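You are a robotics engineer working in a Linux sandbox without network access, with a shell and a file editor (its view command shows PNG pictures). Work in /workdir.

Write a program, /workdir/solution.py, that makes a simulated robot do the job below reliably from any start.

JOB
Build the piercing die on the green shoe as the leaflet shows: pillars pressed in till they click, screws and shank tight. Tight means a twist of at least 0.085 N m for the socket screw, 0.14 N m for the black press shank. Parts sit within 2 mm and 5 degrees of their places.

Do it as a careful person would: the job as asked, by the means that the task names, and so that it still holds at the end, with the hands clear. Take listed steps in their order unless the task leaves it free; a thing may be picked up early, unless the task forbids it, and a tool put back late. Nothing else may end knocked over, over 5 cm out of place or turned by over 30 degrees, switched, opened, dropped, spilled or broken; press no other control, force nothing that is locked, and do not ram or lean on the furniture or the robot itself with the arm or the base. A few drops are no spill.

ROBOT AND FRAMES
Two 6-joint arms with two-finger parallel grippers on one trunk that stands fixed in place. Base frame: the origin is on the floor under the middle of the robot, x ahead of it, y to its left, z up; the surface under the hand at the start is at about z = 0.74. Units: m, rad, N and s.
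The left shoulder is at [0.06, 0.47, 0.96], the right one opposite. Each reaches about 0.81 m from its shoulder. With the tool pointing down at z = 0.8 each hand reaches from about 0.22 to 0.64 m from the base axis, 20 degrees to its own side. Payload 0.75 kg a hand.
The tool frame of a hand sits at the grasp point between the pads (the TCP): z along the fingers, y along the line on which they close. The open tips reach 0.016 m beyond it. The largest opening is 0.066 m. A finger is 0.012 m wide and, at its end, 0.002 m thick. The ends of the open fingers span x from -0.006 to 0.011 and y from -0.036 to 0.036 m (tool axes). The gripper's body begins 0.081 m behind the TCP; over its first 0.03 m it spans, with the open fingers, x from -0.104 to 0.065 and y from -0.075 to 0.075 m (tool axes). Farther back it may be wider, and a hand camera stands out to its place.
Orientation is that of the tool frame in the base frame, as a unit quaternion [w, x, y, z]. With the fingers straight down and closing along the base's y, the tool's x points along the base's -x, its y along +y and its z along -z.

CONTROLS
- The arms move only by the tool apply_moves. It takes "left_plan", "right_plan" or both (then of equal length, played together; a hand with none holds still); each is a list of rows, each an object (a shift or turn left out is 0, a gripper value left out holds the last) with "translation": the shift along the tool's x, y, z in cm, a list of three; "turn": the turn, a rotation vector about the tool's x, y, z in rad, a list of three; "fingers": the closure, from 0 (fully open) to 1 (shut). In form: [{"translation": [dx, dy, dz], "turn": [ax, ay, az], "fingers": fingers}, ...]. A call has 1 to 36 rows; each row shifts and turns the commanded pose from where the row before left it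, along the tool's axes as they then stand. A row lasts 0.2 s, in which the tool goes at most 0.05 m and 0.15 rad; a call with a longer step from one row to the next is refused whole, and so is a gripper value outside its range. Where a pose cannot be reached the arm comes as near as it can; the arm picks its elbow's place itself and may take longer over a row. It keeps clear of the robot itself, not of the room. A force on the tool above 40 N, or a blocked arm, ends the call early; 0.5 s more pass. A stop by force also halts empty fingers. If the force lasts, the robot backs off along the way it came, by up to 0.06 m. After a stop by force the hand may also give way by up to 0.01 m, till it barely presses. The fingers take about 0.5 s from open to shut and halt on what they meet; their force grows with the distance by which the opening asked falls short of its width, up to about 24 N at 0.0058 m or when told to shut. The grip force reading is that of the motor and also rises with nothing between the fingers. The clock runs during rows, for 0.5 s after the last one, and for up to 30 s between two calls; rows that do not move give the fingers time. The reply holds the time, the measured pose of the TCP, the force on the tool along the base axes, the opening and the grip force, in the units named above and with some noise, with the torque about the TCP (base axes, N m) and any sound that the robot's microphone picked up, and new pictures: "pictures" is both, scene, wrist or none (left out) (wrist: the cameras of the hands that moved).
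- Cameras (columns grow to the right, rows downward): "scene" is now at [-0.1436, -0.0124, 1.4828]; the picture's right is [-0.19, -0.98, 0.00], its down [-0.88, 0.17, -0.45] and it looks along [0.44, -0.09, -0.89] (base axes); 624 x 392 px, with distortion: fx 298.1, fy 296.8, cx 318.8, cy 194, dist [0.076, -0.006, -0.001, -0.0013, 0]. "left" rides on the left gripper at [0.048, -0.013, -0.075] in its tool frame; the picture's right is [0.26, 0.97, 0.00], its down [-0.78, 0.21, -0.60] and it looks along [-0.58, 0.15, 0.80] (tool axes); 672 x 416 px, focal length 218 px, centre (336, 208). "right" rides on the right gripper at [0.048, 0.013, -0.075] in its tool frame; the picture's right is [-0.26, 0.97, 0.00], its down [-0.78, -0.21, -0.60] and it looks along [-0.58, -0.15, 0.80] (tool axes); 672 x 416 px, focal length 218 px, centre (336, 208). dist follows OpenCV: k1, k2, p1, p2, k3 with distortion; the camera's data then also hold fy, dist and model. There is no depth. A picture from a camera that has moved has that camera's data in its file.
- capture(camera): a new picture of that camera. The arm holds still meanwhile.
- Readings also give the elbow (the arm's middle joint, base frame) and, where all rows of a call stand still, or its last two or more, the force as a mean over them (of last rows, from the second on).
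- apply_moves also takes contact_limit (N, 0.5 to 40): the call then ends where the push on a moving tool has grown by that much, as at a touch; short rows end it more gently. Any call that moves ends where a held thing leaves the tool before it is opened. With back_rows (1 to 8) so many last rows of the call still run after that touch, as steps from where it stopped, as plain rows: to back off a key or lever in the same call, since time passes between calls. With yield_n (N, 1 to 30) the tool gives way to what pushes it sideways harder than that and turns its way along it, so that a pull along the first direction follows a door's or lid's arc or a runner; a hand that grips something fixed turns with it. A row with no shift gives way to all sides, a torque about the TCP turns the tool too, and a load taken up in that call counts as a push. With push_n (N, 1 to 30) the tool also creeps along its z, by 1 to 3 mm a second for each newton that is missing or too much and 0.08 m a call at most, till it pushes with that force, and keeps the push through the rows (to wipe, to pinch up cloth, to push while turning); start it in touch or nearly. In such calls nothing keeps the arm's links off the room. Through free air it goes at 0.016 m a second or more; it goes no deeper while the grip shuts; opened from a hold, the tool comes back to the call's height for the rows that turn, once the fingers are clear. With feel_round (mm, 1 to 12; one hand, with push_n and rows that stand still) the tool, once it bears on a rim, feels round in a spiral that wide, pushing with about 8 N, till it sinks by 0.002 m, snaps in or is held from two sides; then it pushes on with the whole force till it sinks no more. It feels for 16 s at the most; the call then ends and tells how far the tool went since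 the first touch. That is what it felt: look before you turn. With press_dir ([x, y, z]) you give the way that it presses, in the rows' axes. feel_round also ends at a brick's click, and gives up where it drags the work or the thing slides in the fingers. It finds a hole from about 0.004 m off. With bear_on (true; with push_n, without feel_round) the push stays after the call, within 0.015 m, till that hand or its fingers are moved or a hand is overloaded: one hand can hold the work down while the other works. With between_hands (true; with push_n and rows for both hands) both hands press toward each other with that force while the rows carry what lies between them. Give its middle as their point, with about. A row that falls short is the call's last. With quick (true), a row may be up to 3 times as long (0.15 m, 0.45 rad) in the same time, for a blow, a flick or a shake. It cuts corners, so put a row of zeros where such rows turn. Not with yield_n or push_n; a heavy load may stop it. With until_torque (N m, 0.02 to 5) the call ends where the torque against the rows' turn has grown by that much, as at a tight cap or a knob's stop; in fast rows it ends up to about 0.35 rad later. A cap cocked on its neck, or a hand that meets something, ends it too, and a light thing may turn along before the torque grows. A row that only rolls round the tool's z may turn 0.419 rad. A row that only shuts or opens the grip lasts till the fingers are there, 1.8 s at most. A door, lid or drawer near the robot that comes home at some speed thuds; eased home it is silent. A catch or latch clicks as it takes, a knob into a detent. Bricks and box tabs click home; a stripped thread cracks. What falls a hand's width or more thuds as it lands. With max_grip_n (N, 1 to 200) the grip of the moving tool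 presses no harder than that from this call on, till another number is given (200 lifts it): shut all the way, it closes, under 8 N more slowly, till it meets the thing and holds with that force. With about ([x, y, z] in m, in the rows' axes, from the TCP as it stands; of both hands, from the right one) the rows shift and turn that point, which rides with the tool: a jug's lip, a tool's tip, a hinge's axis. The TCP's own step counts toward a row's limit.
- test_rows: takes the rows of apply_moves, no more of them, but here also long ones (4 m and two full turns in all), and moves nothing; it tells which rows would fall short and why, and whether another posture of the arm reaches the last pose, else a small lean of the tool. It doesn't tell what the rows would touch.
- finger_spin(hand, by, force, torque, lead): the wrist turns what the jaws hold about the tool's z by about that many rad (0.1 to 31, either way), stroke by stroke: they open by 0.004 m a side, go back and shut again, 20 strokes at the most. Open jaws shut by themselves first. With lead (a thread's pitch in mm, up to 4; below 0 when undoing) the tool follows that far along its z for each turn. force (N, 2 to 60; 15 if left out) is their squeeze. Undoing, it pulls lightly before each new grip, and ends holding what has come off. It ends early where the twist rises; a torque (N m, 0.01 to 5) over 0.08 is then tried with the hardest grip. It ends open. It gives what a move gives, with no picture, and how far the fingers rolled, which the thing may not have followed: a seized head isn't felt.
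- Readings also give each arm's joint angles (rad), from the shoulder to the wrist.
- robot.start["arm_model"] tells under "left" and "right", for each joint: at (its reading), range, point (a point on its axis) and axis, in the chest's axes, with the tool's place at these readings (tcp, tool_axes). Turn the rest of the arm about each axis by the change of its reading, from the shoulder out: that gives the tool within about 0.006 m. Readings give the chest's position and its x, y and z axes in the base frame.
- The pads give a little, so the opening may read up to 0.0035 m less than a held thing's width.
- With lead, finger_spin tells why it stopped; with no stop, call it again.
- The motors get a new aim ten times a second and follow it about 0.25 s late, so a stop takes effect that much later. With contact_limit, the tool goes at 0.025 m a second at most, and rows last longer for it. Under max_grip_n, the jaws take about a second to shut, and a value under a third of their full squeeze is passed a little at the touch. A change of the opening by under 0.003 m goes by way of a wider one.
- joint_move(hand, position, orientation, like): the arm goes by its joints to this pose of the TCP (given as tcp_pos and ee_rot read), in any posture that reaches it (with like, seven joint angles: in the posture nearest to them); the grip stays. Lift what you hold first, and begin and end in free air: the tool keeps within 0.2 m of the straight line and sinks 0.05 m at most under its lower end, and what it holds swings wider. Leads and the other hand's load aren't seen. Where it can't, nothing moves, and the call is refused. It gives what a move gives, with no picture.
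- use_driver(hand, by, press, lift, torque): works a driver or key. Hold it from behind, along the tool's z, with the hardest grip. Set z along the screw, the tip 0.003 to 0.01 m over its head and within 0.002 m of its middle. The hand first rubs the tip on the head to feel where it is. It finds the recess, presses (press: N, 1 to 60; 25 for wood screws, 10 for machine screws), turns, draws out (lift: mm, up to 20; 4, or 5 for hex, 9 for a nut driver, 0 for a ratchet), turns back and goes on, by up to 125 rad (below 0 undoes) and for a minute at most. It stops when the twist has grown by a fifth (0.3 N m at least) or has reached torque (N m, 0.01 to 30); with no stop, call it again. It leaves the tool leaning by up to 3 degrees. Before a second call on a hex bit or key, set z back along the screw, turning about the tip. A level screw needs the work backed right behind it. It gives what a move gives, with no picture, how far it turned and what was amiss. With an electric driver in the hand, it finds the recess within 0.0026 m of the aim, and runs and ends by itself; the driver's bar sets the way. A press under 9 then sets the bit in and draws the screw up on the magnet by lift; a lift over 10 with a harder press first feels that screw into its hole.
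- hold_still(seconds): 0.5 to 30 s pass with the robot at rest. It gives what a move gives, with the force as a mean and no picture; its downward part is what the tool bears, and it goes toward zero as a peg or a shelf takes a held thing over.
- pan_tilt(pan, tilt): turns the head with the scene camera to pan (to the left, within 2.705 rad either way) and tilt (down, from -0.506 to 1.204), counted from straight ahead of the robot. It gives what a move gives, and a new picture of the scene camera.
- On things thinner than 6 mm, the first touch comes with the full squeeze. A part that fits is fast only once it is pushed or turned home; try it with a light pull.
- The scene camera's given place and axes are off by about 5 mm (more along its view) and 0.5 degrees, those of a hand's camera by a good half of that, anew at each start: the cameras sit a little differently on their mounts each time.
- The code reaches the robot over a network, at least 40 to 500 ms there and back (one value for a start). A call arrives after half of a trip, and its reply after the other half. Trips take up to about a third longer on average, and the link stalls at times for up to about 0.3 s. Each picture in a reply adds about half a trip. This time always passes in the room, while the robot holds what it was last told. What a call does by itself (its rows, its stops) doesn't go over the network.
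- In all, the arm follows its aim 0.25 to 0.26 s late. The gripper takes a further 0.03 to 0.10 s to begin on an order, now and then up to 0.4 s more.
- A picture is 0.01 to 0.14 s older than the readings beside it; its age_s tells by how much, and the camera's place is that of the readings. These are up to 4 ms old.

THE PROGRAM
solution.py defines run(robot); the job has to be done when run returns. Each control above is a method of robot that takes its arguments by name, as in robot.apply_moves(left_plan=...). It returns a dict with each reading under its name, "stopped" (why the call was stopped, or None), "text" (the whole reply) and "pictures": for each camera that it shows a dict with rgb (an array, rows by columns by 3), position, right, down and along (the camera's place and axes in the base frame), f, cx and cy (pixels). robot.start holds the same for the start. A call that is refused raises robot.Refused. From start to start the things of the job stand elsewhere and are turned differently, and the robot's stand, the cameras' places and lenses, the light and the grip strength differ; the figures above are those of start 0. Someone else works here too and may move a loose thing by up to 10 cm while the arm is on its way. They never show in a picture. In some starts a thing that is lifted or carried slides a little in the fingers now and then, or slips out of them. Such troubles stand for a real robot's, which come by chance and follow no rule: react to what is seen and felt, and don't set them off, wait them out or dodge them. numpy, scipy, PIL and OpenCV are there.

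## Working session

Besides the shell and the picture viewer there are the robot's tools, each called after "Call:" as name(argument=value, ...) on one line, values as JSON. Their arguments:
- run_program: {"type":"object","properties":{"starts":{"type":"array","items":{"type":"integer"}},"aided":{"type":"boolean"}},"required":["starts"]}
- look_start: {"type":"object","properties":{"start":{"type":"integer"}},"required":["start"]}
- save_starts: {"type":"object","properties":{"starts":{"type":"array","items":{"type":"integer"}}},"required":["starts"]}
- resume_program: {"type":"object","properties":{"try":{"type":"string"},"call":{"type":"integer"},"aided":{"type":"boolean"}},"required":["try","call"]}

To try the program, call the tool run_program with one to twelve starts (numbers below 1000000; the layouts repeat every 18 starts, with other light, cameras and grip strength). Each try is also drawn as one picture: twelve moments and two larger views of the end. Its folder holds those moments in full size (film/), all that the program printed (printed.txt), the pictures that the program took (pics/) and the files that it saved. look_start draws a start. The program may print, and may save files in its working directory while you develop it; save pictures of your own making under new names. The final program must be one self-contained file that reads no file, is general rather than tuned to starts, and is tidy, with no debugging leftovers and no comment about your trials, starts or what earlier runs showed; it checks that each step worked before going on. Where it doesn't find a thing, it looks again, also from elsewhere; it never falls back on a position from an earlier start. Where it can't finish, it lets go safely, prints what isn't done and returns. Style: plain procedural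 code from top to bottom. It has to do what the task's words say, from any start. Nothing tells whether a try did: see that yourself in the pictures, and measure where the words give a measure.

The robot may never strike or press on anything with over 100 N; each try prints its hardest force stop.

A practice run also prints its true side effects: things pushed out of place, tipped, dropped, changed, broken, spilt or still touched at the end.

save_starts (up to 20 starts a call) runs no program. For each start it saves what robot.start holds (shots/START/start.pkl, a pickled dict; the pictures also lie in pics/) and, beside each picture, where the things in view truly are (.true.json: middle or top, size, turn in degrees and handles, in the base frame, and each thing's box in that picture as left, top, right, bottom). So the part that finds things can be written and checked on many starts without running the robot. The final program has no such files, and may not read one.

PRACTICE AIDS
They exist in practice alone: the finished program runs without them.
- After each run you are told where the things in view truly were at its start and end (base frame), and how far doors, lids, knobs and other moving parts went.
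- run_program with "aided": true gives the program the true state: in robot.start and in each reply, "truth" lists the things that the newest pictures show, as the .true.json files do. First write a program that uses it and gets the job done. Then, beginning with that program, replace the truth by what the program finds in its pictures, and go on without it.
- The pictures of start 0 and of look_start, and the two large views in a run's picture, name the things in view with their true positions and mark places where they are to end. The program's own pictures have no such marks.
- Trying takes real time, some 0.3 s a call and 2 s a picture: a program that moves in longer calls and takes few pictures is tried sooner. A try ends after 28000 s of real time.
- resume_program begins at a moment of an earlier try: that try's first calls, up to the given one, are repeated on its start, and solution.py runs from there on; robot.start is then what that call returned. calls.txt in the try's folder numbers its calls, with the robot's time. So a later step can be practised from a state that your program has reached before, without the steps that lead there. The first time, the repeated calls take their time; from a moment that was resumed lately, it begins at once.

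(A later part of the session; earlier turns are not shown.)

```bash
cd /workdir && cat src/d_see.py src/f_plan.py
```

```text
# ---------------------------------------------------------------- seeing

CAMERA = {"left": pose((0.048, -0.013, -0.075), np.array([-31.13, -23.96, 72.4]) * DEG),
          "right": pose((0.048, 0.013, -0.075), np.array([-25.67, -33.38, 100.8]) * DEG)}
FINGER = np.array([(-5, 0, 16), (3, 8, 14), (8, 0, 16), (11, 33, -26), (8, 4, -23), (-30, 7, -53), (20, 14, -42),
                   (7, 42, -19), (6, 9, -41), (25, 31, -44), (29, 10, -70), (22, 25, -71), (-28, 31, -72)]) * MM
random = np.random.default_rng(0)


def camera_of(view):
    arm = arms[view["hand"]]
    return forward(view["hand"], view["q"] + arm["offset"])[0] @ arm["mount"]


def project(view, points):
    """Pixels of points given in the camera's frame."""
    return points[..., :2] / np.maximum(points[..., 2:], 1e-3) * view["f"] + view["centre"]


def free_pixels(view, margin=2):
    """Where the picture is not covered by the hand's own fingers."""
    free = np.ones(view["rgb"].shape[:2], np.uint8)
    for side in (-1, 1):
        finger = (FINGER + [0, view["opening"] / 2, 0]) * [1, side, 1]
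        corners = project(view, carry(inv(arms[view["hand"]]["mount"]), finger)).clip(-3000, 3000)
        for piece in (corners[:6], corners[4:]):
            cv2.fillConvexPoly(free, cv2.convexHull(piece.round().astype(np.int32)), 0)
    free[370:] = 0
    return cv2.erode(free, np.ones((2 * margin + 1,) * 2, np.uint8))


def ground_points(view, pixels, height):
    """Where the rays through pixels meet a level plane."""
    T = camera_of(view)
    rays = np.c_[(pixels - view["centre"]) / view["f"], np.ones(len(pixels))] @ T[:3, :3].T
    return T[:2, 3] + rays[:, :2] * (height - T[2, 3]) / np.minimum(rays[:, 2:], -1e-3)


def colour_map(view, colour):
    """How much each pixel has a colour (0 to 1), judged against the table in the same picture."""
    light = np.log(cv2.GaussianBlur(view["rgb"], (0, 0), 0.7).astype(np.float32) + 6)
    rows, columns = np.nonzero(free_pixels(view)[::8, ::8])
    x, y = ground_points(view, np.c_[columns, rows] * 8.0, TABLE).T
    table = light[::8, ::8][rows, columns][(x > 0.2) & (x < 0.7) & (abs(y) < 0.48)]
    table = table[(abs(table[:, 0] - table[:, 1]) < 0.25) & (table[:, 1] - table[:, 2] > 0.08)]
    if len(table) > 50:
        view["table"] = np.median(table, axis=0)
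    red, green, blue = cv2.split(light - view["table"].astype(np.float32))
    warm, cool = red - green, blue - green

    def above(value, limit, width):
        return np.clip((value - limit) / width + 0.5, 0, 1)

    if colour == "green":
        return above(-warm, 0.3, 0.2) * above(-cool, -0.42, 0.1)
    if colour == "blue":
        return above(cool, 0.55, 0.2)
    if colour == "red":
        return above(warm, 0.55, 0.2) * above(cool, -0.05, 0.15)
    if colour == "orange":
        return above(warm, 0.45, 0.2) * above(-cool, 0.2, 0.15)
    if colour == "wood":
        return above(warm, 0.13, 0.1) * above(-warm, -0.5, 0.1)
    if colour == "white":
        return above(green, 0.2, 0.15) * above(cool, 0.08, 0.08)
    if colour == "dark":
        return above(-green, 0.25, 0.3) * above(cool, 0.08, 0.1) * above(-abs(warm), -0.22, 0.1)
    if colour == "table":
        return above(-abs(cool), -0.1, 0.06) * above(-abs(warm), -0.11, 0.06)
    return above(cool, 0.11, 0.1) * above(-abs(warm), -0.17, 0.08)


def hides(thing, points, eye):
    """Which points a thing hides from the eye; both are given in the thing's frame."""
    rays = eye - points
    rays[abs(rays) < 1e-9] = 1e-9
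    start = 1.2 * MM / np.linalg.norm(rays, axis=1)
    if "sections" not in thing:
        high = thing["size"] * [0.5, 0.5, 1] - 0.05 * MM
        a, b = (np.r_[-high[:2], 0.05 * MM] - points) / rays, (high - points) / rays
        return np.maximum(np.minimum(a, b).max(1), start) < np.minimum(np.maximum(a, b).min(1), 1)
    nearest = -(points[:, :2] * rays[:, :2]).sum(1) / (rays[:, :2] ** 2).sum(1)
    hidden = np.zeros(len(points), bool)
    for radius, low, high in thing["sections"]:
        a, b = (low - points[:, 2]) / rays[:, 2], (high - points[:, 2]) / rays[:, 2]
        first, last = np.maximum(np.minimum(a, b), start), np.minimum(np.maximum(a, b), 1)
        spot = points[:, :2] + np.clip(nearest, first, last)[:, None] * rays[:, :2]
        hidden |= (first < last) & (np.hypot(*spot.T) < radius - 0.05 * MM)
    return hidden


def outline(thing, eye, spacing):
    """Points on the edges that a thing shows to the eye, with the edges' directions."""
    def line(a, b):
        length = np.linalg.norm(np.subtract(b, a))
        count = int(length / spacing) + 1
        along = np.subtract(b, a) / length
        return a + np.outer((np.arange(count) + 0.5) * length / count, along), np.tile(along, (count, 1))

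    def ring(x, y, z, radius):
        count = max(10, int(8 * radius / spacing))
        angle = np.arange(count) * 2 * np.pi / count
        c, s = np.cos(angle), np.sin(angle)
        return np.c_[x + radius * c, y + radius * s, z + 0 * c], np.c_[-s, c, 0 * c]

    members = thing.get("members", [dict(thing, seat=np.eye(4))])
    if "members" in thing:
        edges = []
        for member in members:
            points, directions = outline(member, carry(inv(member["seat"]), eye), spacing)
            edges.append((carry(member["seat"], points), directions @ member["seat"][:3, :3].T))
    elif "sections" in thing:
        edges = []
        for radius, low, high in thing["sections"]:
            edges += [ring(0, 0, z, radius) for z in (low, high)]
            spread = np.arccos(min(1, radius / (np.hypot(*eye[:2]) + 1e-9)))
            for angle in np.arctan2(eye[1], eye[0]) + np.array([-spread, spread]):
                x, y = radius * np.cos(angle), radius * np.sin(angle)
                edges.append(line((x, y, low), (x, y, high)))
    else:
        x, y, top = thing["size"] * [0.5, 0.5, 1]
        corners = [(-x, -y), (x, -y), (x, y), (-x, y)]
        edges = [line((*corners[k - 1], z), (*corners[k], z)) for k in range(4) for z in (0, top)]
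        edges += [ring(hx, hy, top, radius) for hx, hy, radius in thing["holes"]]
    points, directions = np.vstack([e[0] for e in edges]), np.vstack([e[1] for e in edges])
    for member in members:
        back = inv(member["seat"])
        shown = ~hides(member, carry(back, points), carry(back, eye))
        points, directions = points[shown], directions[shown]
    return points, directions


def visible_edges(view, thing, T, free):
    """A thing's edge pixels if it stood at T (camera frame), their normals, and how they shift with its pose."""
    eye = inv(T)[:3, 3]
    points, directions = outline(thing, eye, 3 * np.linalg.norm(eye) / view["f"])
    seen = carry(T, points)
    pixels = project(view, seen)
    keep = (seen[:, 2] > 0.02) & (pixels > 3).all(1) & (pixels < np.array(free.shape[::-1]) - 4).all(1)
    keep[keep] = free[tuple(pixels[keep, ::-1].round().astype(int).T)] > 0
    camera = camera_of(view)
    for other in things.values():
        if keep.any() and not any(other is member for member in thing.get("members", [thing])):
            back = inv(other["T"]) @ camera
            keep[keep] = ~hides(other, carry(back, seen[keep]), back[:3, 3])
    points, directions, seen, pixels = points[keep], directions[keep], seen[keep], pixels[keep]
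    shift = np.zeros((len(points), 2, 3))
    shift[:, 0, 0] = shift[:, 1, 1] = 1
    shift[:, :, 2] = -seen[:, :2] / seen[:, 2:]
    shift = (shift * view["f"] / seen[:, 2:, None]) @ T[:3, :3]
    along = np.einsum("nij,nj->ni", shift, directions)
    normals = along[:, ::-1] * [1, -1] / (np.linalg.norm(along, axis=1, keepdims=True) + 1e-9)
    return pixels, normals, np.concatenate([shift, np.cross(points[:, None], shift)], axis=2)


def gradients(view):
    smooth = cv2.GaussianBlur(np.sqrt(view["rgb"].astype(np.float32) / 255 + 0.02), (0, 0), 0.7)
    return cv2.Sobel(smooth, cv2.CV_32F, 1, 0) / 8, cv2.Sobel(smooth, cv2.CV_32F, 0, 1) / 8


def search_edges(slopes, free, pixels, normals, shift, spread):
    """The pose step, within its likely spread, that lays the most edge points on edges running their way."""
    steps = random.multivariate_normal(np.zeros(6), 1.5 * spread, 1200, method="eigh")
    flat = shift.reshape(-1, 6).T
    margin = abs(steps[:100] @ flat).max() + 8
    low = np.maximum(pixels.min(0) - margin, 0).astype(int)
    window = np.s_[low[1]:int(pixels[:, 1].max() + margin), low[0]:int(pixels[:, 0].max() + margin)]
    gx, gy = slopes[0][window], slopes[1][window]
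    xx, yy, xy = ((a * b) @ np.ones(3, np.float32) for a, b in ((gx, gx), (gy, gy), (gx, gy)))
    maps = []
    for angle in np.arange(8) * np.pi / 8:
        c, s = float(np.cos(angle)), float(np.sin(angle))
        across = c * c * xx + s * s * yy + 2 * c * s * xy
        maps.append(across / (4 * (xx + yy) - 3 * across + 0.012 ** 2) * free[window])
    facing = np.round(np.arctan2(normals[:, 1], normals[:, 0]) * 8 / np.pi).astype(int) % 8
    stiffness, sway = np.linalg.inv(spread), flat @ flat.T / len(pixels)
    for blur, scatters in ((7, (4, 2.5)), (3, (2, 1.2)), (1, (0.8, 0.5))):
        if blur > margin - 6:
            continue
        disc = cv2.getStructuringElement(cv2.MORPH_ELLIPSE, (blur, blur))
        wide = np.array([cv2.GaussianBlur(cv2.dilate(m, disc), (0, 0), 0.3 + 0.35 * blur) for m in maps])
        for scatter in scatters:
            at = np.rint(pixels - low + (steps @ flat).reshape(len(steps), -1, 2)).astype(np.int32)
            score = wide[facing, at[..., 1].clip(0, wide.shape[1] - 1), at[..., 0].clip(0, wide.shape[2] - 1)].mean(1)
            best = steps[np.argsort(0.004 * ((steps @ stiffness) * steps).sum(1) - score)[:25]]
            near = np.linalg.inv(stiffness + 4 * sway / scatter ** 2)
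            steps = np.vstack([best, np.repeat(best, 16, 0) + random.multivariate_normal(np.zeros(6), near, 400, method="eigh")])
    return steps[0]


def nearest_edges(slopes, pixels, normals, reach):
    """How far along its normal each point is from an edge, and how strong that edge is."""
    offsets = np.arange(-reach, reach + 0.01, 0.5)
    profile = 0
    for aside in (-1, 0, 1):
        at = (pixels + aside * normals[:, ::-1] * [-1, 1])[:, None] + offsets[:, None] * normals[:, None]
        for axis in (0, 1):
            profile = profile + cv2.remap(slopes[axis], at.astype(np.float32), None, cv2.INTER_CUBIC) * normals[:, None, axis:axis + 1]
    profile = np.linalg.norm(profile, axis=2) / 3
    middle = profile[:, 1:-1]
    peaks = (middle >= profile[:, :-2]) * (middle > profile[:, 2:]) * np.sqrt(middle) * np.exp(-1.4 * (offsets[1:-1] / reach) ** 2)
    index, rows = peaks.argmax(1) + 1, np.arange(len(pixels))
    before, peak, after = (profile[rows, index + k] for k in (-1, 0, 1))
    fine = np.clip(0.25 * (before - after) / np.minimum(before - 2 * peak + after, -1e-9), -0.5, 0.5)
    return offsets[index] + fine, peak * (peaks.max(1) > 0)


def fit(view, thing, spread, guess=None):
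    """Lay a thing's edges on a picture. spread is the covariance of its pose, in its own frame.

    Returns its pose, the share of its edges that were found, their number and the information gained."""
    camera, free = camera_of(view), free_pixels(view)
    guess = thing["T"] if guess is None else guess
    start, step = inv(camera) @ guess, np.zeros(6)
    nothing = dict(T=guess, score=0.0, count=0)
    pixels, normals, shift = visible_edges(view, thing, start, free)
    if len(pixels) < 12:
        return nothing
    slopes, stiffness = gradients(view), np.linalg.inv(spread)
    if np.einsum("nij,jk,nik->n", shift, spread, shift).mean() > 1.2 ** 2:
        thin = slice(None, None, len(pixels) // 200 + 1)
        step = search_edges(slopes, free, pixels[thin], normals[thin], shift[thin], spread)
    for reach, scale in ((4, 1.5), (3, 1.0), (2.5, 0.6), (2.5, 0.5)):
        pixels, normals, shift = visible_edges(view, thing, start @ nudge(step), free)
        if len(pixels) < 12:
            return nothing
        offsets, strength = nearest_edges(slopes, pixels, normals, reach)
        A, change = np.einsum("ni,nij->nj", normals, shift), np.zeros(6)
        for _ in range(4):
            weight = strength ** 2 / (strength ** 2 + 0.012 ** 2) / (1 + ((offsets - A @ change) / scale) ** 2) ** 2
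            information = A.T @ (weight[:, None] * A)
            change = np.linalg.solve(information + stiffness, A.T @ (weight * offsets) - stiffness @ step)
        step = twist(nudge(step) @ nudge(change))
    found = strength ** 2 / (strength ** 2 + 0.008 ** 2) / (1 + (offsets - A @ change) ** 4)
    return dict(T=guess @ nudge(step), score=found.mean(), count=len(pixels), information=information)


def spread_of(shift, height, tilt, yaw, T=np.eye(4)):
    """A pose covariance in the frame T, from deviations on the table in mm and degrees."""
    R = np.kron(np.eye(2), T[:3, :3])
    return R.T @ np.diag(np.array([shift * MM, shift * MM, height * MM, tilt * DEG, tilt * DEG, yaw * DEG]) ** 2) @ R


def locate(views, thing, T, spread, count=3):
    """Fit a thing in the views that show most of it. Returns its pose and the share of its edges found."""
    shown = [len(visible_edges(view, thing, inv(camera_of(view)) @ T, free_pixels(view))[0]) for view in views]
    scores = []
    for index in np.argsort(shown)[::-1][:count]:
        result = fit(views[index], thing, spread, T)
        if result["count"]:
            scores.append(result["score"])
        if result["score"] > 0.45:
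            T = result["T"]
            spread = np.linalg.inv(np.linalg.inv(spread) + 0.3 * result["information"]) + spread_of(0.5, 0.3, 0.1, 0.1)
    return T, np.mean(scores) if scores else 0.0


# ---------------------------------------------------------------- planning

BLOCKED = 100
SLENDER = ("screw", "punch")     # held by a thin head, they swivel between the pads under a small side force
# Height of the grip above the part's foot, its depth between the pads and the part's width there, in mm.
GRIPS = {"die plate": (6.7, 5, 56), "stripper": (6.7, 5, 56), "punch plate": (6.7, 5, 42), "blue plate": (6.7, 5, 42),
         "screw": (31, 5, 10), "pillar": (60, 12, 16), "spring": (36, 8, 26), "punch": (51.5, 5, 12.6), "shank": (38, 10, 25)}


def box_points(low, high, step):
    axes = [np.linspace(a, b, (b - a) // step + 2) for a, b in zip(low, high)]
    grid = np.stack(np.meshgrid(*axes), -1).reshape(-1, 3)
    return grid[((grid == low) | (grid == high)).any(1)] * MM


BODY = np.vstack([box_points((-17, -75, -104), (17, 75, -81), 10), box_points((32, -30, -102), (70, 30, -66), 10),
                  box_points((-106, -36, -150), (-50, 36, -98), 14), box_points((-35, -35, -235), (35, 35, -100), 24)])
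WEDGE = np.array([(x, y, 16 - back) for back in range(0, 89, 6) for y in (0, min(2 + 0.42 * back, 26))
                  for x in np.linspace(max(-5 - 0.33 * back, -27), min(8 + 0.27 * back, 27), 5)]) * MM
SLEEVE = np.array([(0, 0, -40), (30, 0, -20), (-30, 0, -20), (0, 30, -20), (0, -30, -20)]) * MM


def hand_points(hand, T, opening):
    """Points on the hand and the forearm, and the room that each of them should be given."""
    finger = WEDGE + [0, opening / 2, 0]
    points = np.vstack([BODY, finger, finger * [1, -1, 1]])
    forearm = SHOULDER[hand] + np.linspace(0.65, 1, 9)[:, None, None] * wrist_of(hand, T) + SLEEVE
    room = np.clip(0.002 + 0.2 * (0.016 - points[:, 2]), 0, 0.016)
    return np.vstack([carry(T, points), *forearm]), np.r_[room, np.full(45, 0.016)]


def body_points(thing):
    x, y, z = (thing["size"] / MM * [0.5, 0.5, 1]).round().astype(int)
    return box_points((-x, -y, 0), (x, y, z), 12)


def crowding(points, room, ignore=()):
    """A cost for how little of their room the table and the things on it leave these points."""
    gaps = [points[:, 2] - TABLE]
    low, high = points.min(0) - room.max(), points.max(0) + room.max()
    for name, thing in things.items():
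        corners = carry(thing["T"], thing["hull"])
        if name not in ignore and (corners.min(0) < high).all() and (corners.max(0) > low).all():
            near = points[:, 2] - room < corners[:, 2].max()
            gaps.append(room.copy())
            gaps[-1][near] = distance(thing, points[near])
    shares = np.clip((gaps / room).min(1), -1, 1)
    return (8 * (1 - shares) ** 2 + BLOCKED * (gaps < 0.35 * room - 0.0015).any(1)).sum()


def grasp_pose(point, yaw, lean, depth):
    """The tool's pose with a point in the middle of the pads, at a depth behind their tips."""
    return tool_pose(point, yaw, lean) @ pose((-0.0015, 0, depth - 0.016))


def grasps(name):
    """The tool's poses in a part's frame for holding it, each with a cost."""
    height, depth, width = np.array(GRIPS[kind_of(name)]) * MM
    for arm in arms.values():
        if arm["held"] == name:
            return [(inv(arm["grip"]), 0)]
    if "sections" not in things[name]:
        return [(grasp_pose((0, 0, height + (0.1 * abs(lean) + shallow) * MM), 0, lean * DEG, depth),
                 (lean / 20) ** 2 + 3 * shallow) for shallow in (0, 2, 3.5) for lean in range(-15, 31, 5)]
    found = []
    for lean in np.arange(-140, 141, 5) * DEG:
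        cost = min((lean / 0.7) ** 2, 3)
        found.append((grasp_pose((0, 0, height), 0, lean, depth), cost))
        if abs(lean) > 0.6:
            over_table = (width / 2 - 0.0013 - 0.0065 * abs(np.cos(lean))) / abs(np.sin(lean))
            if over_table < depth:
                found.append((grasp_pose((0, 0, height), 0, lean, over_table), cost + 4))
    return found


def opening_for(name):
    return min(OPEN, (GRIPS[kind_of(name)][2] + 16) * MM)


def stand_off(name):
    """The tool's step back from a grasp that takes the fingers clear of the part."""
    return pose((0, 0, GRIPS[kind_of(name)][0] * MM - things[name]["size"][2] - 0.04))


def entry_at(name, T):
    """How far a part at T has to rise to come free of all holes and pins."""
    feet = carry(T, [(x, y, 0) for x, y, _ in things[name].get("holes", [(0, 0, 0)])])
    rises = np.arange(0.0005, 0.1, 0.0005)
    points = feet + rises[:, None, None] * [0, 0, 1]
    inside = [(distance(other, points) < 0).any(1) for key, other in things.items() if key not in (name, "handle", "leaflet")]
    return rises[np.any(inside, 0)].max(initial=0)


def stances(name, T, hands=HANDS, lifting=False):
    """For each hand and grasp, the least cost of putting a part at T or lifting it from there, and the spin for it."""
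    back, rise, opening, found = stand_off(name), entry_at(name, T) + 0.02, opening_for(name), {}
    for hand in hands:
        spins = np.arange(0, 2 * np.pi, np.pi / 12 if "sections" in things[name] else np.pi)
        if "sections" in things[name] and abs(T[2, 2]) > 0.9:
            spins = np.sign(T[2, 2]) * (bearing(hand, T[:3, 3]) - heading(T)) + np.arange(48) * np.pi / 24
        spun = np.array([T @ about_z(spin) for spin in spins])
        for number, (grasp, cost) in enumerate(grasps(name)):
            tools = zip(spins, spun @ grasp)
            options = [(max(strain(hand, P) for P in (G, G @ back, raised(G, rise))), spin, G)
                       for spin, G in tools if G[2, 2] < -0.3 and strain(hand, G) < 12]
            best = BLOCKED
            for awkward, spin, G in sorted(options, key=lambda option: option[0]):
                if lifting:
                    awkward += 50 * max(sum(moments(hand, inverse(hand, G), things[name]["mass"])) - EASY_LIFT, 0) ** 2
                total = awkward
                for P in (G, G @ back, raised(G, rise)):
                    if total < best:
                        total = max(total, awkward + crowding(*hand_points(hand, P, opening), [name]))
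                if total < best:
                    best, found[hand, number] = total, (total + cost / 2, spin)
    return found


def transfer(name, here, there):
    """The cheapest way to carry a part between two places, from the stances at both."""
    ways = [dict(cost=here[key][0] + there[key][0], hand=key[0], number=key[1], spins=(here[key][1], there[key][1]))
            for key in here if key in there]
    way = min(ways, key=lambda way: way["cost"], default=dict(cost=np.inf, number=0))
    return dict(way, name=name, grasp=grasps(name)[way["number"]][0])


def spare_spot(name, hand):
    """The freest place on the table within a hand's easy reach, away from the shoe's lane."""
    middle = things["shoe"]["T"][1, 3]
    spots = np.array([(x, middle + y, TABLE + 0.005) for x in np.arange(0.24, 0.6, 0.01) for y in np.arange(-0.46, 0.46, 0.01)])
    gaps = np.min([distance(thing, spots) for key, thing in things.items() if key != name], 0) - things[name]["size"][0] / 2
    reach = np.hypot(*(spots - SHOULDER[hand])[:, :2].T)
    merit = np.minimum(gaps, 0.07) - 0.3 * np.maximum(abs(reach - 0.38) - 0.08, 0) - 0.02 * abs(reach - 0.38)
    merit -= 0.5 * np.maximum(0.22 - abs(spots[:, 1] - middle), 0)
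    return next(spots[index, :2] for index in np.argsort(-merit) if on_table(spots[index], 0.05))


def detour(name, here, goal=None):
    """The cheapest way to set a part down on a spare spot, counting the way on from there to its goal."""
    thing, best = things[name], dict(cost=np.inf)
    spots = {hand: spare_spot(name, hand) for hand in {key[0] for key in here}}
    for hand, spot in spots.items():
        if "sections" in thing:
            rests = [(lying(thing, spot, yaw), 5) for yaw in np.arange(12) * np.pi / 6]
            rests[:0] = [] if kind_of(name) == "punch" else [(pose((*spot, TABLE)), 0)]
        else:
            rests = [(about_z(yaw, (*spot, TABLE)), 0) for yaw in np.arange(4) * np.pi / 4]
        for T, cost in rests:
            if cost < best["cost"]:
                there = stances(name, T, [hand])
                way = transfer(name, here, there)
                way["cost"] += cost + (0 if goal is None else transfer(name, there, goal)["cost"])
                best = min(best, dict(way, target=T), key=lambda way: way["cost"])
    return best


def route(hand, T):
    """Joint readings up from here and across to a pose above T, by the lowest way that is clear; and that pose."""
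    start, arm, best = tool_now(hand), arms[hand], (np.inf,)
    share = np.linspace(0, 1, 17)[:, None]
    for extra in (0, 0.02, 0.04, 0.06, 0.08, 0.11, 0.14, 0.18):
        height = max(start[2, 3], T[2, 3]) + extra
        A, B = raised(start, height - start[2, 3]), raised(T, height - T[2, 3])
        for bend in (0, 0.5):
            across = (1 - share) * inverse(hand, A) + share * inverse(hand, B)
            across = np.clip(across + bend * np.sin(np.pi * share) * [0, -0.5, 1, 0, -0.5, 0], JOINT_LOW, JOINT_HIGH)
            cost = 8 * extra + bend
            for q in across:
                if cost < best[0]:
                    tool = forward(hand, q + arm["offset"])[0]
                    points = hand_points(hand, tool, arm["opening"])[0]
                    if arm["held"]:
                        points = np.vstack([points, carry(tool @ arm["grip"], body_points(things[arm["held"]]))])
                    cost += crowding(points, np.full(len(points), 0.028), [arm["held"]]) / 2
            if cost < best[0]:
                best = cost, A, across, B
    _, A, across, B = best
    return straight(hand, start, A) + paced(across), B
```

```bash
cd /workdir && cat harness.py t48.py seg.sh ev.sh ed.py
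```

```text
"""development harness: logs, states for resuming, comparison with the truth"""
import sys,pickle,time,os,json,traceback,functools
import core as C
from core import *
np.set_printoptions(precision=1,suppress=True,linewidth=220)
S=dict(n=0,t=0,depth=0,truth=None,last=None)
TRUE={'shoe':'shoe','die plate':'die plate','stripper':'stripper','punch plate':'punch plate','blue plate':'pressure plate','screw':'screw','pillar':'pillar','spring':'spring','punch':'piercing punch','shank':'shank'}
def P(*a): print('%4d %4.0f'%(S['n'],S['t']),' '*S['depth'],*a)
class Wrap:
    def __init__(s,r): s.r=r; s.start=r.start; s.Refused=r.Refused; s.log=open('calls.pkl','wb')
    def __getattr__(s,k):
        f=getattr(s.r,k)
        def g(**kw):
            try: r=f(**kw)
            except s.Refused as e: P('REFUSED',k,e); raise
            S['n']+=1; S['t']=r['time_s']; S['last']=r
            if r.get('pictures') and 'truth' in r: S['truth']=r['truth']
            pickle.dump((S['n'],k,kw,{a:b for a,b in r.items() if a not in('pictures','text')}),s.log); s.log.flush()
            extra=[l for l in r['text'].split('\n') if 'out of reach' not in l and not l.startswith(('left','right','time_s','chest','head pan','stops so far','stopped in','truth')) and l.strip() and 'picture' not in l[:12]]
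            extra+=[l for l in r['text'].split('\n') if 'out of reach' in l]
            if r['time_s']-S.get('t_step',r['time_s'])>S.get('cap',420) or r['time_s']>3600: raise SystemExit('step too long')
            if extra or r.get('stopped'): P('#',k,str(r.get('stopped'))[:110],str(extra)[:160])
            return r
        return g
def six(d): return np.r_[d[:3]*1e3,d[3:]/DEG]
def short(a):
    if isinstance(a,np.ndarray) and a.shape==(4,4): return str(np.round(a[:3,3]*1e3,1))
    if isinstance(a,dict) and 'grasp' in a:
        if a['cost']==np.inf: return 'NONE'
        return '%s %s c%.1f lean %.0f%s'%(a['name'],a['hand'],a['cost'],np.arctan2(a['grasp'][0,2],-a['grasp'][2,2])/DEG,'' if a.get('seated') else ' spare')
    if isinstance(a,(dict,list)): return ''
    if isinstance(a,(float,np.floating)): return '%.1f'%(a*1e3)
    return str(a)[:40]
def true_of(name):
    k=TRUE.get(kind_of(name)); c=centre_of(things[name])
    L=[x for x in (S['truth'] or []) if k and k in x['name']]
    if not L: return ''
    x=min(L,key=lambda x:np.linalg.norm(np.array(x['centre'])-c))
    return 'true-belief %s z%s tilt %s yaw %s'%((np.array(x['centre'])-c)*1e3,x.get('foot_top_z'),x.get('tilt_deg',x.get('tilt')),x.get('turn_deg',x.get('yaw')))
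def trace(name,post=None,pre=True):
    f=getattr(C,name)
    @functools.wraps(f)
    def g(*a,**k):
        if pre: P(name,*[short(x) for x in a]); S['depth']+=1
        try: r=f(*a,**k)
        finally: S['depth']-=bool(pre)
        if post:
            o=post(r,*a,**k)
            if o: P(' =',name,o)
        return r
    setattr(C,name,g)
def name_of(thing): return next((n for n,t in things.items() if t is thing),'die')
def foot(hand):
    n=arms[hand]['held']; T=things[n]['T'] if n else tool_now(hand)@pose((0,0,.016))
    L=inv(things['shoe']['T'])@T; r=S['last']
    return '%s tilt %.1f F%s tz%.2f o%.1f'%(L[:3,3]*1e3,np.arccos(abs(T[2,2]))/DEG,np.round(r[hand+'_ft_force']),r[hand+'_wrist_torque'][2],r[hand+'_opening']*1e3)
def save(tag,**more):
    pickle.dump((arms,things,table_top,S['n'],more),open(f'state_{S["n"]}.pkl','wb')); P('== STATE',tag); S['t_step']=S['t'] or 1e9
def install():
    of=C.refit
    def refit(view,thing,spread):
        T0=thing['T']; r=fit(view,thing,spread); n=name_of(thing)
        ok=of(view,thing,spread) if False else r['score']>0.48
        if ok: thing['T']=r['T']
        d=twist(inv(T0)@r['T']); d[:3]=(r['T']-T0)[:3,3]
        P('fit',n,'s%.2f n%d'%(r['score'],r['count']),six(d),true_of(n if n!='die' else 'shoe'))
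        return ok
    C.refit=refit
    oh=C.refit_held
    def refit_held(view):
        n=arms[view['hand']]['held']; T0=things[n]['T']; sc=[]; f=C.fit
        def ff(*a): r=f(*a); sc.append('%.2f'%r['score']); return r
        C.fit=ff; r=oh(view); C.fit=f; d=twist(inv(T0)@things[n]['T']); d[:3]=(things[n]['T']-T0)[:3,3]
        P('held',n,*sc,six(d),true_of(n)); return r
    C.refit_held=refit_held
    ord_=C.refit_die
    def refit_die(view,*a):
        T0=things['shoe']['T']; sc=[]; f=C.fit
        def ff(*a): r=f(*a); sc.append('s%.2f n%d'%(r['score'],r['count'])); return r
        C.fit=ff; r=ord_(view,*a); C.fit=f; d=twist(inv(T0)@things['shoe']['T']); d[:3]=(things['shoe']['T']-T0)[:3,3]
        P('fit die',*sc,six(d)[[0,1,5]],true_of('shoe')[:30]); return r
    C.refit_die=refit_die
    ot=C.tighten
    def tighten(hand,*a):
        f=C.follow
        def ff(*b,**k): r=f(*b,**k); P('roll %.2f '%rolled(hand)+foot(hand)); return r
        C.follow=ff
        try: return ot(hand,*a)
        finally: C.follow=f
    C.tighten=tighten
    olf=C.look_for
    def look_for(name,places,again):
        pickle.dump((name,places,arms,things,table_top,S['n']),open(f'lost_{S["n"]}.pkl','wb')); S['t_step']=S['t']
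        if again>1: raise SystemExit('lost for good')
        olf(name,places,again); P('found',name,np.round(centre_of(things[name])*1e3),'tilt %.0f'%(np.arccos(things[name]['T'][2,2])/DEG),true_of(name))
    C.look_for=look_for
    oho=C.hover_over
    def hover_over(hand,T):
        name=arms[hand]['held']
        if (S.get('drop_from',99)<=S.get('k',-1) or name in S.get('drop_names',())) and name not in S.setdefault('dropped',[]):
            S['dropped'].append(name); hover=raised(T,entry_at(name,T)+.02)@inv(arms[hand]['grip']); path=route(hand,hover)[0]
            share=np.random.default_rng(S['n']).uniform(.2,1); P('DROP',name,'%.2f'%share)
            follow({hand:path[:max(1,int(share*len(path)))]}); stay(hand,fingers=min(OPEN,arms[hand]['opening']+.012)); stay(hand,fingers=0)
        return oho(hand,T)
    C.hover_over=hover_over
    ov=C.view_in
    def view_in(reply,hand):
        v=ov(reply,hand); pickle.dump((dict(v,rgb=cv2.imencode('.png',v['rgb'])[1]),arms,things),open(f'views/{S["n"]}.pkl','wb')); return v
    C.view_in=view_in; os.makedirs('views',exist_ok=True)
    for n in 'pick_up set_down draw_out look_for survey slide_die push_back draw_near bring let_go'.split(): trace(n)
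    trace('feed',lambda r,*a:'%.1f'%(r*1e3)); trace('press_home',lambda r,*a:str(r)); trace('screw_down'); trace('tighten',lambda r,*a:str(r))
    trace('settle',lambda r,*a:'%.1f'%(r*1e3) if r>.0015 else '',False)
    trace('off_seat',lambda r,*a:'%.1f'%(r*1e3) if r<1 else '',False)
    for n in ('stir','dip','trim','centre_on'): trace(n,lambda r,hand,*a,**k:' '.join(short(x) for x in a if isinstance(x,float))+' '+foot(hand),False)
    oroll=C.roll
    def roll(hand,angle,**k):
        if S.get('spy') and k.get('fingers'): k['pictures']='wrist'
        r=oroll(hand,angle,**k)
        P('roll %.2f '%rolled(hand)+foot(hand),[(x['foot_top_z'][0],x['yaw']) for x in r.get('truth',[]) if 'shank' in x['name']] if 'pictures' in k else ''); return r
    C.roll=roll
    trace('move',lambda r,hand,*a,**k:foot(hand) if k.get('touching') and arms[hand]['held'] else '',False)
    trace('holds',lambda r,hand,n:'' if r else 'NO %.1f'%(arms[hand]['opening']*1e3),False)
    od=C.do_step
    def do_step(*step):
        k=[i for i,s in enumerate(STEPS) if s[:2]==step[:2]][0]; save(f'step {k} {step[0]}',step=k,home=S['home']); S['spy']=False; S['k']=k; od(*step)
    C.do_step=do_step
    on=C.draw_near
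    def draw_near():
        S['home']=things['shoe']['T']; save('mapped',step=-1,home=S['home'])
        for n in things: P(n,np.round(centre_of(things[n])*1e3),'' if things[n]['T'][2,2]>.9 else 'NOT UPRIGHT') if kind_of(n) in('screw','spring','shank','shoe','rack','block','leaflet') else 0
        on()
    C.draw_near=draw_near
    ol=C.let_go
    def let_go(): save('end',step=len(STEPS),home=S.get('home')); ol()
    C.let_go=let_go
def layout(robot):
    def same(k):
        j=json.load(open(f'/workdir/shots/{k}/pics/000_scene.true.json')); L=j if isinstance(j,list) else j['things']
        return sum(np.linalg.norm(np.subtract(x['centre'],y['centre']))<.004 for x in L for y in robot.start['truth'])
    return max(range(18),key=same)
def go(robot,resume=None,until=None,ending=True,drops={},names=()):
    S['drop_names']=names
    sys.stdout=open('out.txt','w',buffering=1); install(); w=Wrap(robot)
    if drops: S['drop_from']=drops.get(layout(robot),99); P('layout',layout(robot),'drops from',S['drop_from'])
    try:
        if resume:
            a,t,tt,n,more=pickle.load(open('/workdir/runs/%s/state_%d.pkl'%resume,'rb')); S['n']=n; S['home']=more['home']
            for k in t: t[k].update(KINDS[kind_of(k)])
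            for k in t:
                for kind,seat,_ in STEPS:
                    if 'seat' in t[k] and kind==kind_of(k) and np.allclose(t[k]['seat'][:2,3],np.array(seat[:2])*MM): t[k]['seat']=seat_at(*seat)
            link['robot']=w; arms.update(a); things.update(t); table_top.update(tt)
            try:
                if more['step']<0: C.draw_near()
                for step in STEPS[max(more['step'],0):until]: C.do_step(*step)
            except Trouble as e: P('TROUBLE',e)
            if until is not None and until<len(STEPS): save('until',step=until,home=S['home'])
            elif ending: C.let_go(); C.push_back(S['home']); C.park()
        else: C.run(w)
    except BaseException: traceback.print_exc(file=sys.stdout)
    P('END cpu %.0f'%time.process_time())
import glob,re,numpy as np
np.set_printoptions(precision=1,suppress=True,linewidth=200)
R=[]
for f in sorted(glob.glob('runs/03[3-9]_start*/out.txt')):
    cur=None; ispunch=False
    for l in open(f):
        if 'pick_up' in l: ispunch=bool(re.search(r'pick_up punch \d',l)); lean=l.split()[-1]
        m=re.search(r'set_down \w+ \[(.*?)\] True',l)
        if m: aim=np.array(m.group(1).split(),float)
        if 'set_down' in l and 'False' in l: ispunch=False
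        if ispunch and re.search(r'\d  +feed',l): cur=dict(run=f[5:-8],n=l.split()[0],P=[],stirs=[],lean=lean,aim=aim)
        m=re.search(r'= (move|stir|dip).*?\[(.*?)\] tilt',l)
        if cur and m and 'end' not in cur:
            p=np.array(m.group(2).split(),float)
            if m.group(1)=='move': cur['P'].append(p)
            if m.group(1)=='stir': cur['stirs'].append(round((cur.get('last',p))[2]))
            cur['last']=p
        if cur and '= feed' in l: cur['end']=cur['last'][2]-38; R.append(cur)
        m=re.search(r'fit punch \d .*z\[(.*?),.*tilt (\d+)',l)
        if cur and m and 'end' in cur and 'true' not in cur: cur['true']=float(m.group(1))*1e3-778; cur['offs']=None
        if cur and 'off_seat' in l and 'true' in cur and cur['offs'] is None: cur['offs']=float(l.split()[-1])
ok=[r for r in R if abs(r.get('true',9))<1.5]
print(len(R),len(ok),'end',np.percentile([r['end'] for r in ok],[0,5,50,95,100]),'off_seat',np.percentile([r['offs'] for r in ok if r['offs'] is not None],[0,5,50,95,100]))
def off(r):
    P=[p for p in r['P'] if 47<p[2]<70]; return np.mean(P,0)[:2]-r['aim'][:2] if P else np.zeros(2)
low=[r for r in R if any(s<47 for s in r['stirs']) or r.get('true',9)>1.5]
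print('offset no stall',np.percentile([np.linalg.norm(off(r)) for r in R if not any(r is x for x in low)],[25,50,75,95]))
for r in low: print(r['run'],r['n'],'lean',r['lean'],r['aim'][0],off(r),r['stirs'],'end %.1f'%r['end'],r.get('true'),r.get('offs'))
seg () 
{ 
    awk -v a=$2 -v b=$3 '($1+0>=a && $1+0<=b)||($1+0==0&&f){print} {f=($1+0>=a&&$1+0<=b)}' runs/$1/out.txt | sed 's/  */ /g; s/true-belief/tb/; s/\[ /[/g' | cut -c1-${4:-135}
}
for s in "$@"; do echo == $s; grep -E "DROP|found|not seen|no hand|did not|no longer|not go|lost|STATE end|Stopped|Not done|too far|not come|not get|is not seen|blocked|Error|built|too long|pop" runs/$s/out.txt | sed 's/true-belief/tb/' | cut -c1-135 | uniq; done
def sub(f,a,b):
    s=open(f).read(); assert s.count(a)==1,(f,a,s.count(a)); open(f,'w').write(s.replace(a,b))
def between(f,a,b,new):
    s=open(f).read(); i=s.index(a); j=s.index(b,i) if b else len(s); open(f,'w').write(s[:i]+new+s[j:])
A,B,Cc,D,E,F,G,H,I=['/workdir/src/'+x+'.py' for x in('a_head','b_arm','c_parts','d_see','e_map','f_plan','g_hands','h_carry','i_job')]
```

```bash
cd /workdir && python t48.py; grep -n "punch" runs/037_start122/out.txt | grep -E "STATE|bring" | head -30
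```

```text
165 146 end [-0.8 -0.6  0.8  2.5  3.6] off_seat [-2.5 -1.5  0.4  1.9  2.5]
offset no stall [0.6 1.  1.6 2.3]
033_start59 536 lean 25 -16.5 [0.1 0.7] [76, 44, 43] end 5.0 None None
034_start0 488 lean 15 49.5 [-0.6 -0. ] [82, 44, 43] end 5.1 None None
034_start0 591 lean 0 -49.5 [-2.4 -1.2] [42, 42] end 2.6 4.0 1.8
034_start0 591 lean 0 -49.5 [-2.4 -1.2] [42, 42] end 2.6 4.0 1.8
034_start0 591 lean 0 -49.5 [-2.4 -1.2] [42, 42] end 2.6 4.0 1.8
034_start12 462 lean 15 49.5 [-2.9 -2.1] [43] end 0.7 0.0 -0.5
034_start12 536 lean 0 -49.5 [-1.5 -0.5] [43, 43] end 3.5 4.0 2.0
034_start12 536 lean 0 -49.5 [-1.5 -0.5] [43, 43] end 3.5 4.0 2.0
034_start12 536 lean 0 -49.5 [-1.5 -0.5] [43, 43] end 3.5 4.0 2.0
034_start12 536 lean 0 -49.5 [-1.5 -0.5] [43, 43] end 3.5 4.0 2.0
034_start70 524 lean 20 49.5 [-0.6  0.5] [80, 45, 45] end 7.1 None None
034_start70 545 lean 20 49.5 [-1.4  0.2] [84, 45, 44] end 6.5 None None
034_start70 564 lean 20 49.5 [-2.6 -0.2] [45, 44] end 3.6 0.0 2.1
034_start70 596 lean 10 16.5 [-0.5 -0.2] [41, 41] end 2.9 0.0 1.7
034_start78 506 lean 10 -16.5 [-0.5 -0.5] [41, 41] end 2.4 0.0 0.6
035_start107 766 lean 25 49.5 [-3.  -1.1] [44, 44] end 1.8 0.0 1.4
035_start107 798 lean 20 16.5 [1.2 1.5] [43] end 1.7 0.0 1.0
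035_start107 827 lean 15 -16.5 [-0.2  0.6] [80] end 2.1 4.0 4.6
035_start107 891 lean 5 -49.5 [0. 0.] [75, 75] end 36.2 None None
035_start97 630 lean 10 49.5 [-0.5  0.8] [] end 2.6 4.0 2.2
037_start111 583 lean 0 -49.5 [-2.3 -1.1] [40, 40] end 2.3 0.0 0.7
037_start111 583 lean 0 -49.5 [-2.3 -1.1] [40, 40] end 2.3 0.0 0.7
037_start111 583 lean 0 -49.5 [-2.3 -1.1] [40, 40] end 2.3 0.0 0.7
037_start114 491 lean 20 49.5 [-0.6 -0.4] [83, 80, 40] end 1.0 0.0 0.5
037_start114 583 lean 5 -49.5 [-0.  -0.7] [40] end 1.6 0.0 1.5
037_start114 583 lean 5 -49.5 [-0.  -0.7] [40] end 1.6 0.0 1.5
037_start114 583 lean 5 -49.5 [-0.  -0.7] [40] end 1.6 0.0 1.5
037_start116 492 lean 10 49.5 [-1.6 -1.1] [81, 41] end 1.0 0.0 -2.4
037_start118 545 lean 15 49.5 [-0.7  0.6] [41, 41] end 2.8 0.0 -0.3
037_start119 494 lean 15 16.5 [-1.1  0.2] [81, 78, 41] end 1.0 0.0 -0.7
037_start120 508 lean 0 -49.5 [-0.8 -1.4] [44, 44] end 5.1 None None
037_start122 531 lean 20 49.5 [-1.3 -0.8] [42, 41] end 3.1 5.0 2.7
037_start122 561 lean 15 16.5 [-2.8 -1.1] [82, 42] end 1.6 0.0 -1.3
037_start124 609 lean 15 49.5 [-4.4 -2.2] [40, 40] end 2.3 0.0 0.6
037_start124 639 lean 10 16.5 [-1.3 -0.5] [45, 44] end 6.0 None None
037_start124 658 lean 10 16.5 [0.7 1.2] [44, 44] end 5.2 None None
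037_start124 675 lean 10 16.5 [0. 0.] [82, 83] end 44.6 None None
037_start124 687 lean 10 16.5 [-0.3 -0.7] [81, 40, 40] end 2.3 0.0 1.7
037_start124 718 lean 5 -16.5 [-0.3 -0.6] [77, 40, 40] end 2.1 0.0 1.0
037_start124 752 lean 5 -49.5 [-0.9 -0.2] [40, 40] end 1.8 0.0 1.9
037_start124 752 lean 5 -49.5 [-0.9 -0.2] [40, 40] end 1.8 0.0 1.9
037_start124 752 lean 5 -49.5 [-0.9 -0.2] [40, 40] end 1.8 0.0 1.9
384: 490 1112  == STATE step 8 punch plate
385: 490 1112  bring punch plate [ 0.  0. 72.] 0.0 None
406: 515 1159  == STATE step 9 punch
407: 515 1159  bring punch 4 [49.5  0.  38. ] 0.5 None
435: 547 1250  == STATE step 10 punch
436: 547 1250  bring punch 3 [16.5  0.  38. ] 0.5 None
465: 579 1325  == STATE step 11 punch
466: 579 1325  bring punch 2 [-16.5   0.   38. ] 0.5 None
489: 602 1382  == STATE step 12 punch
490: 602 1382  bring punch 1 [-49.5   0.   38. ] 0.5 None
```

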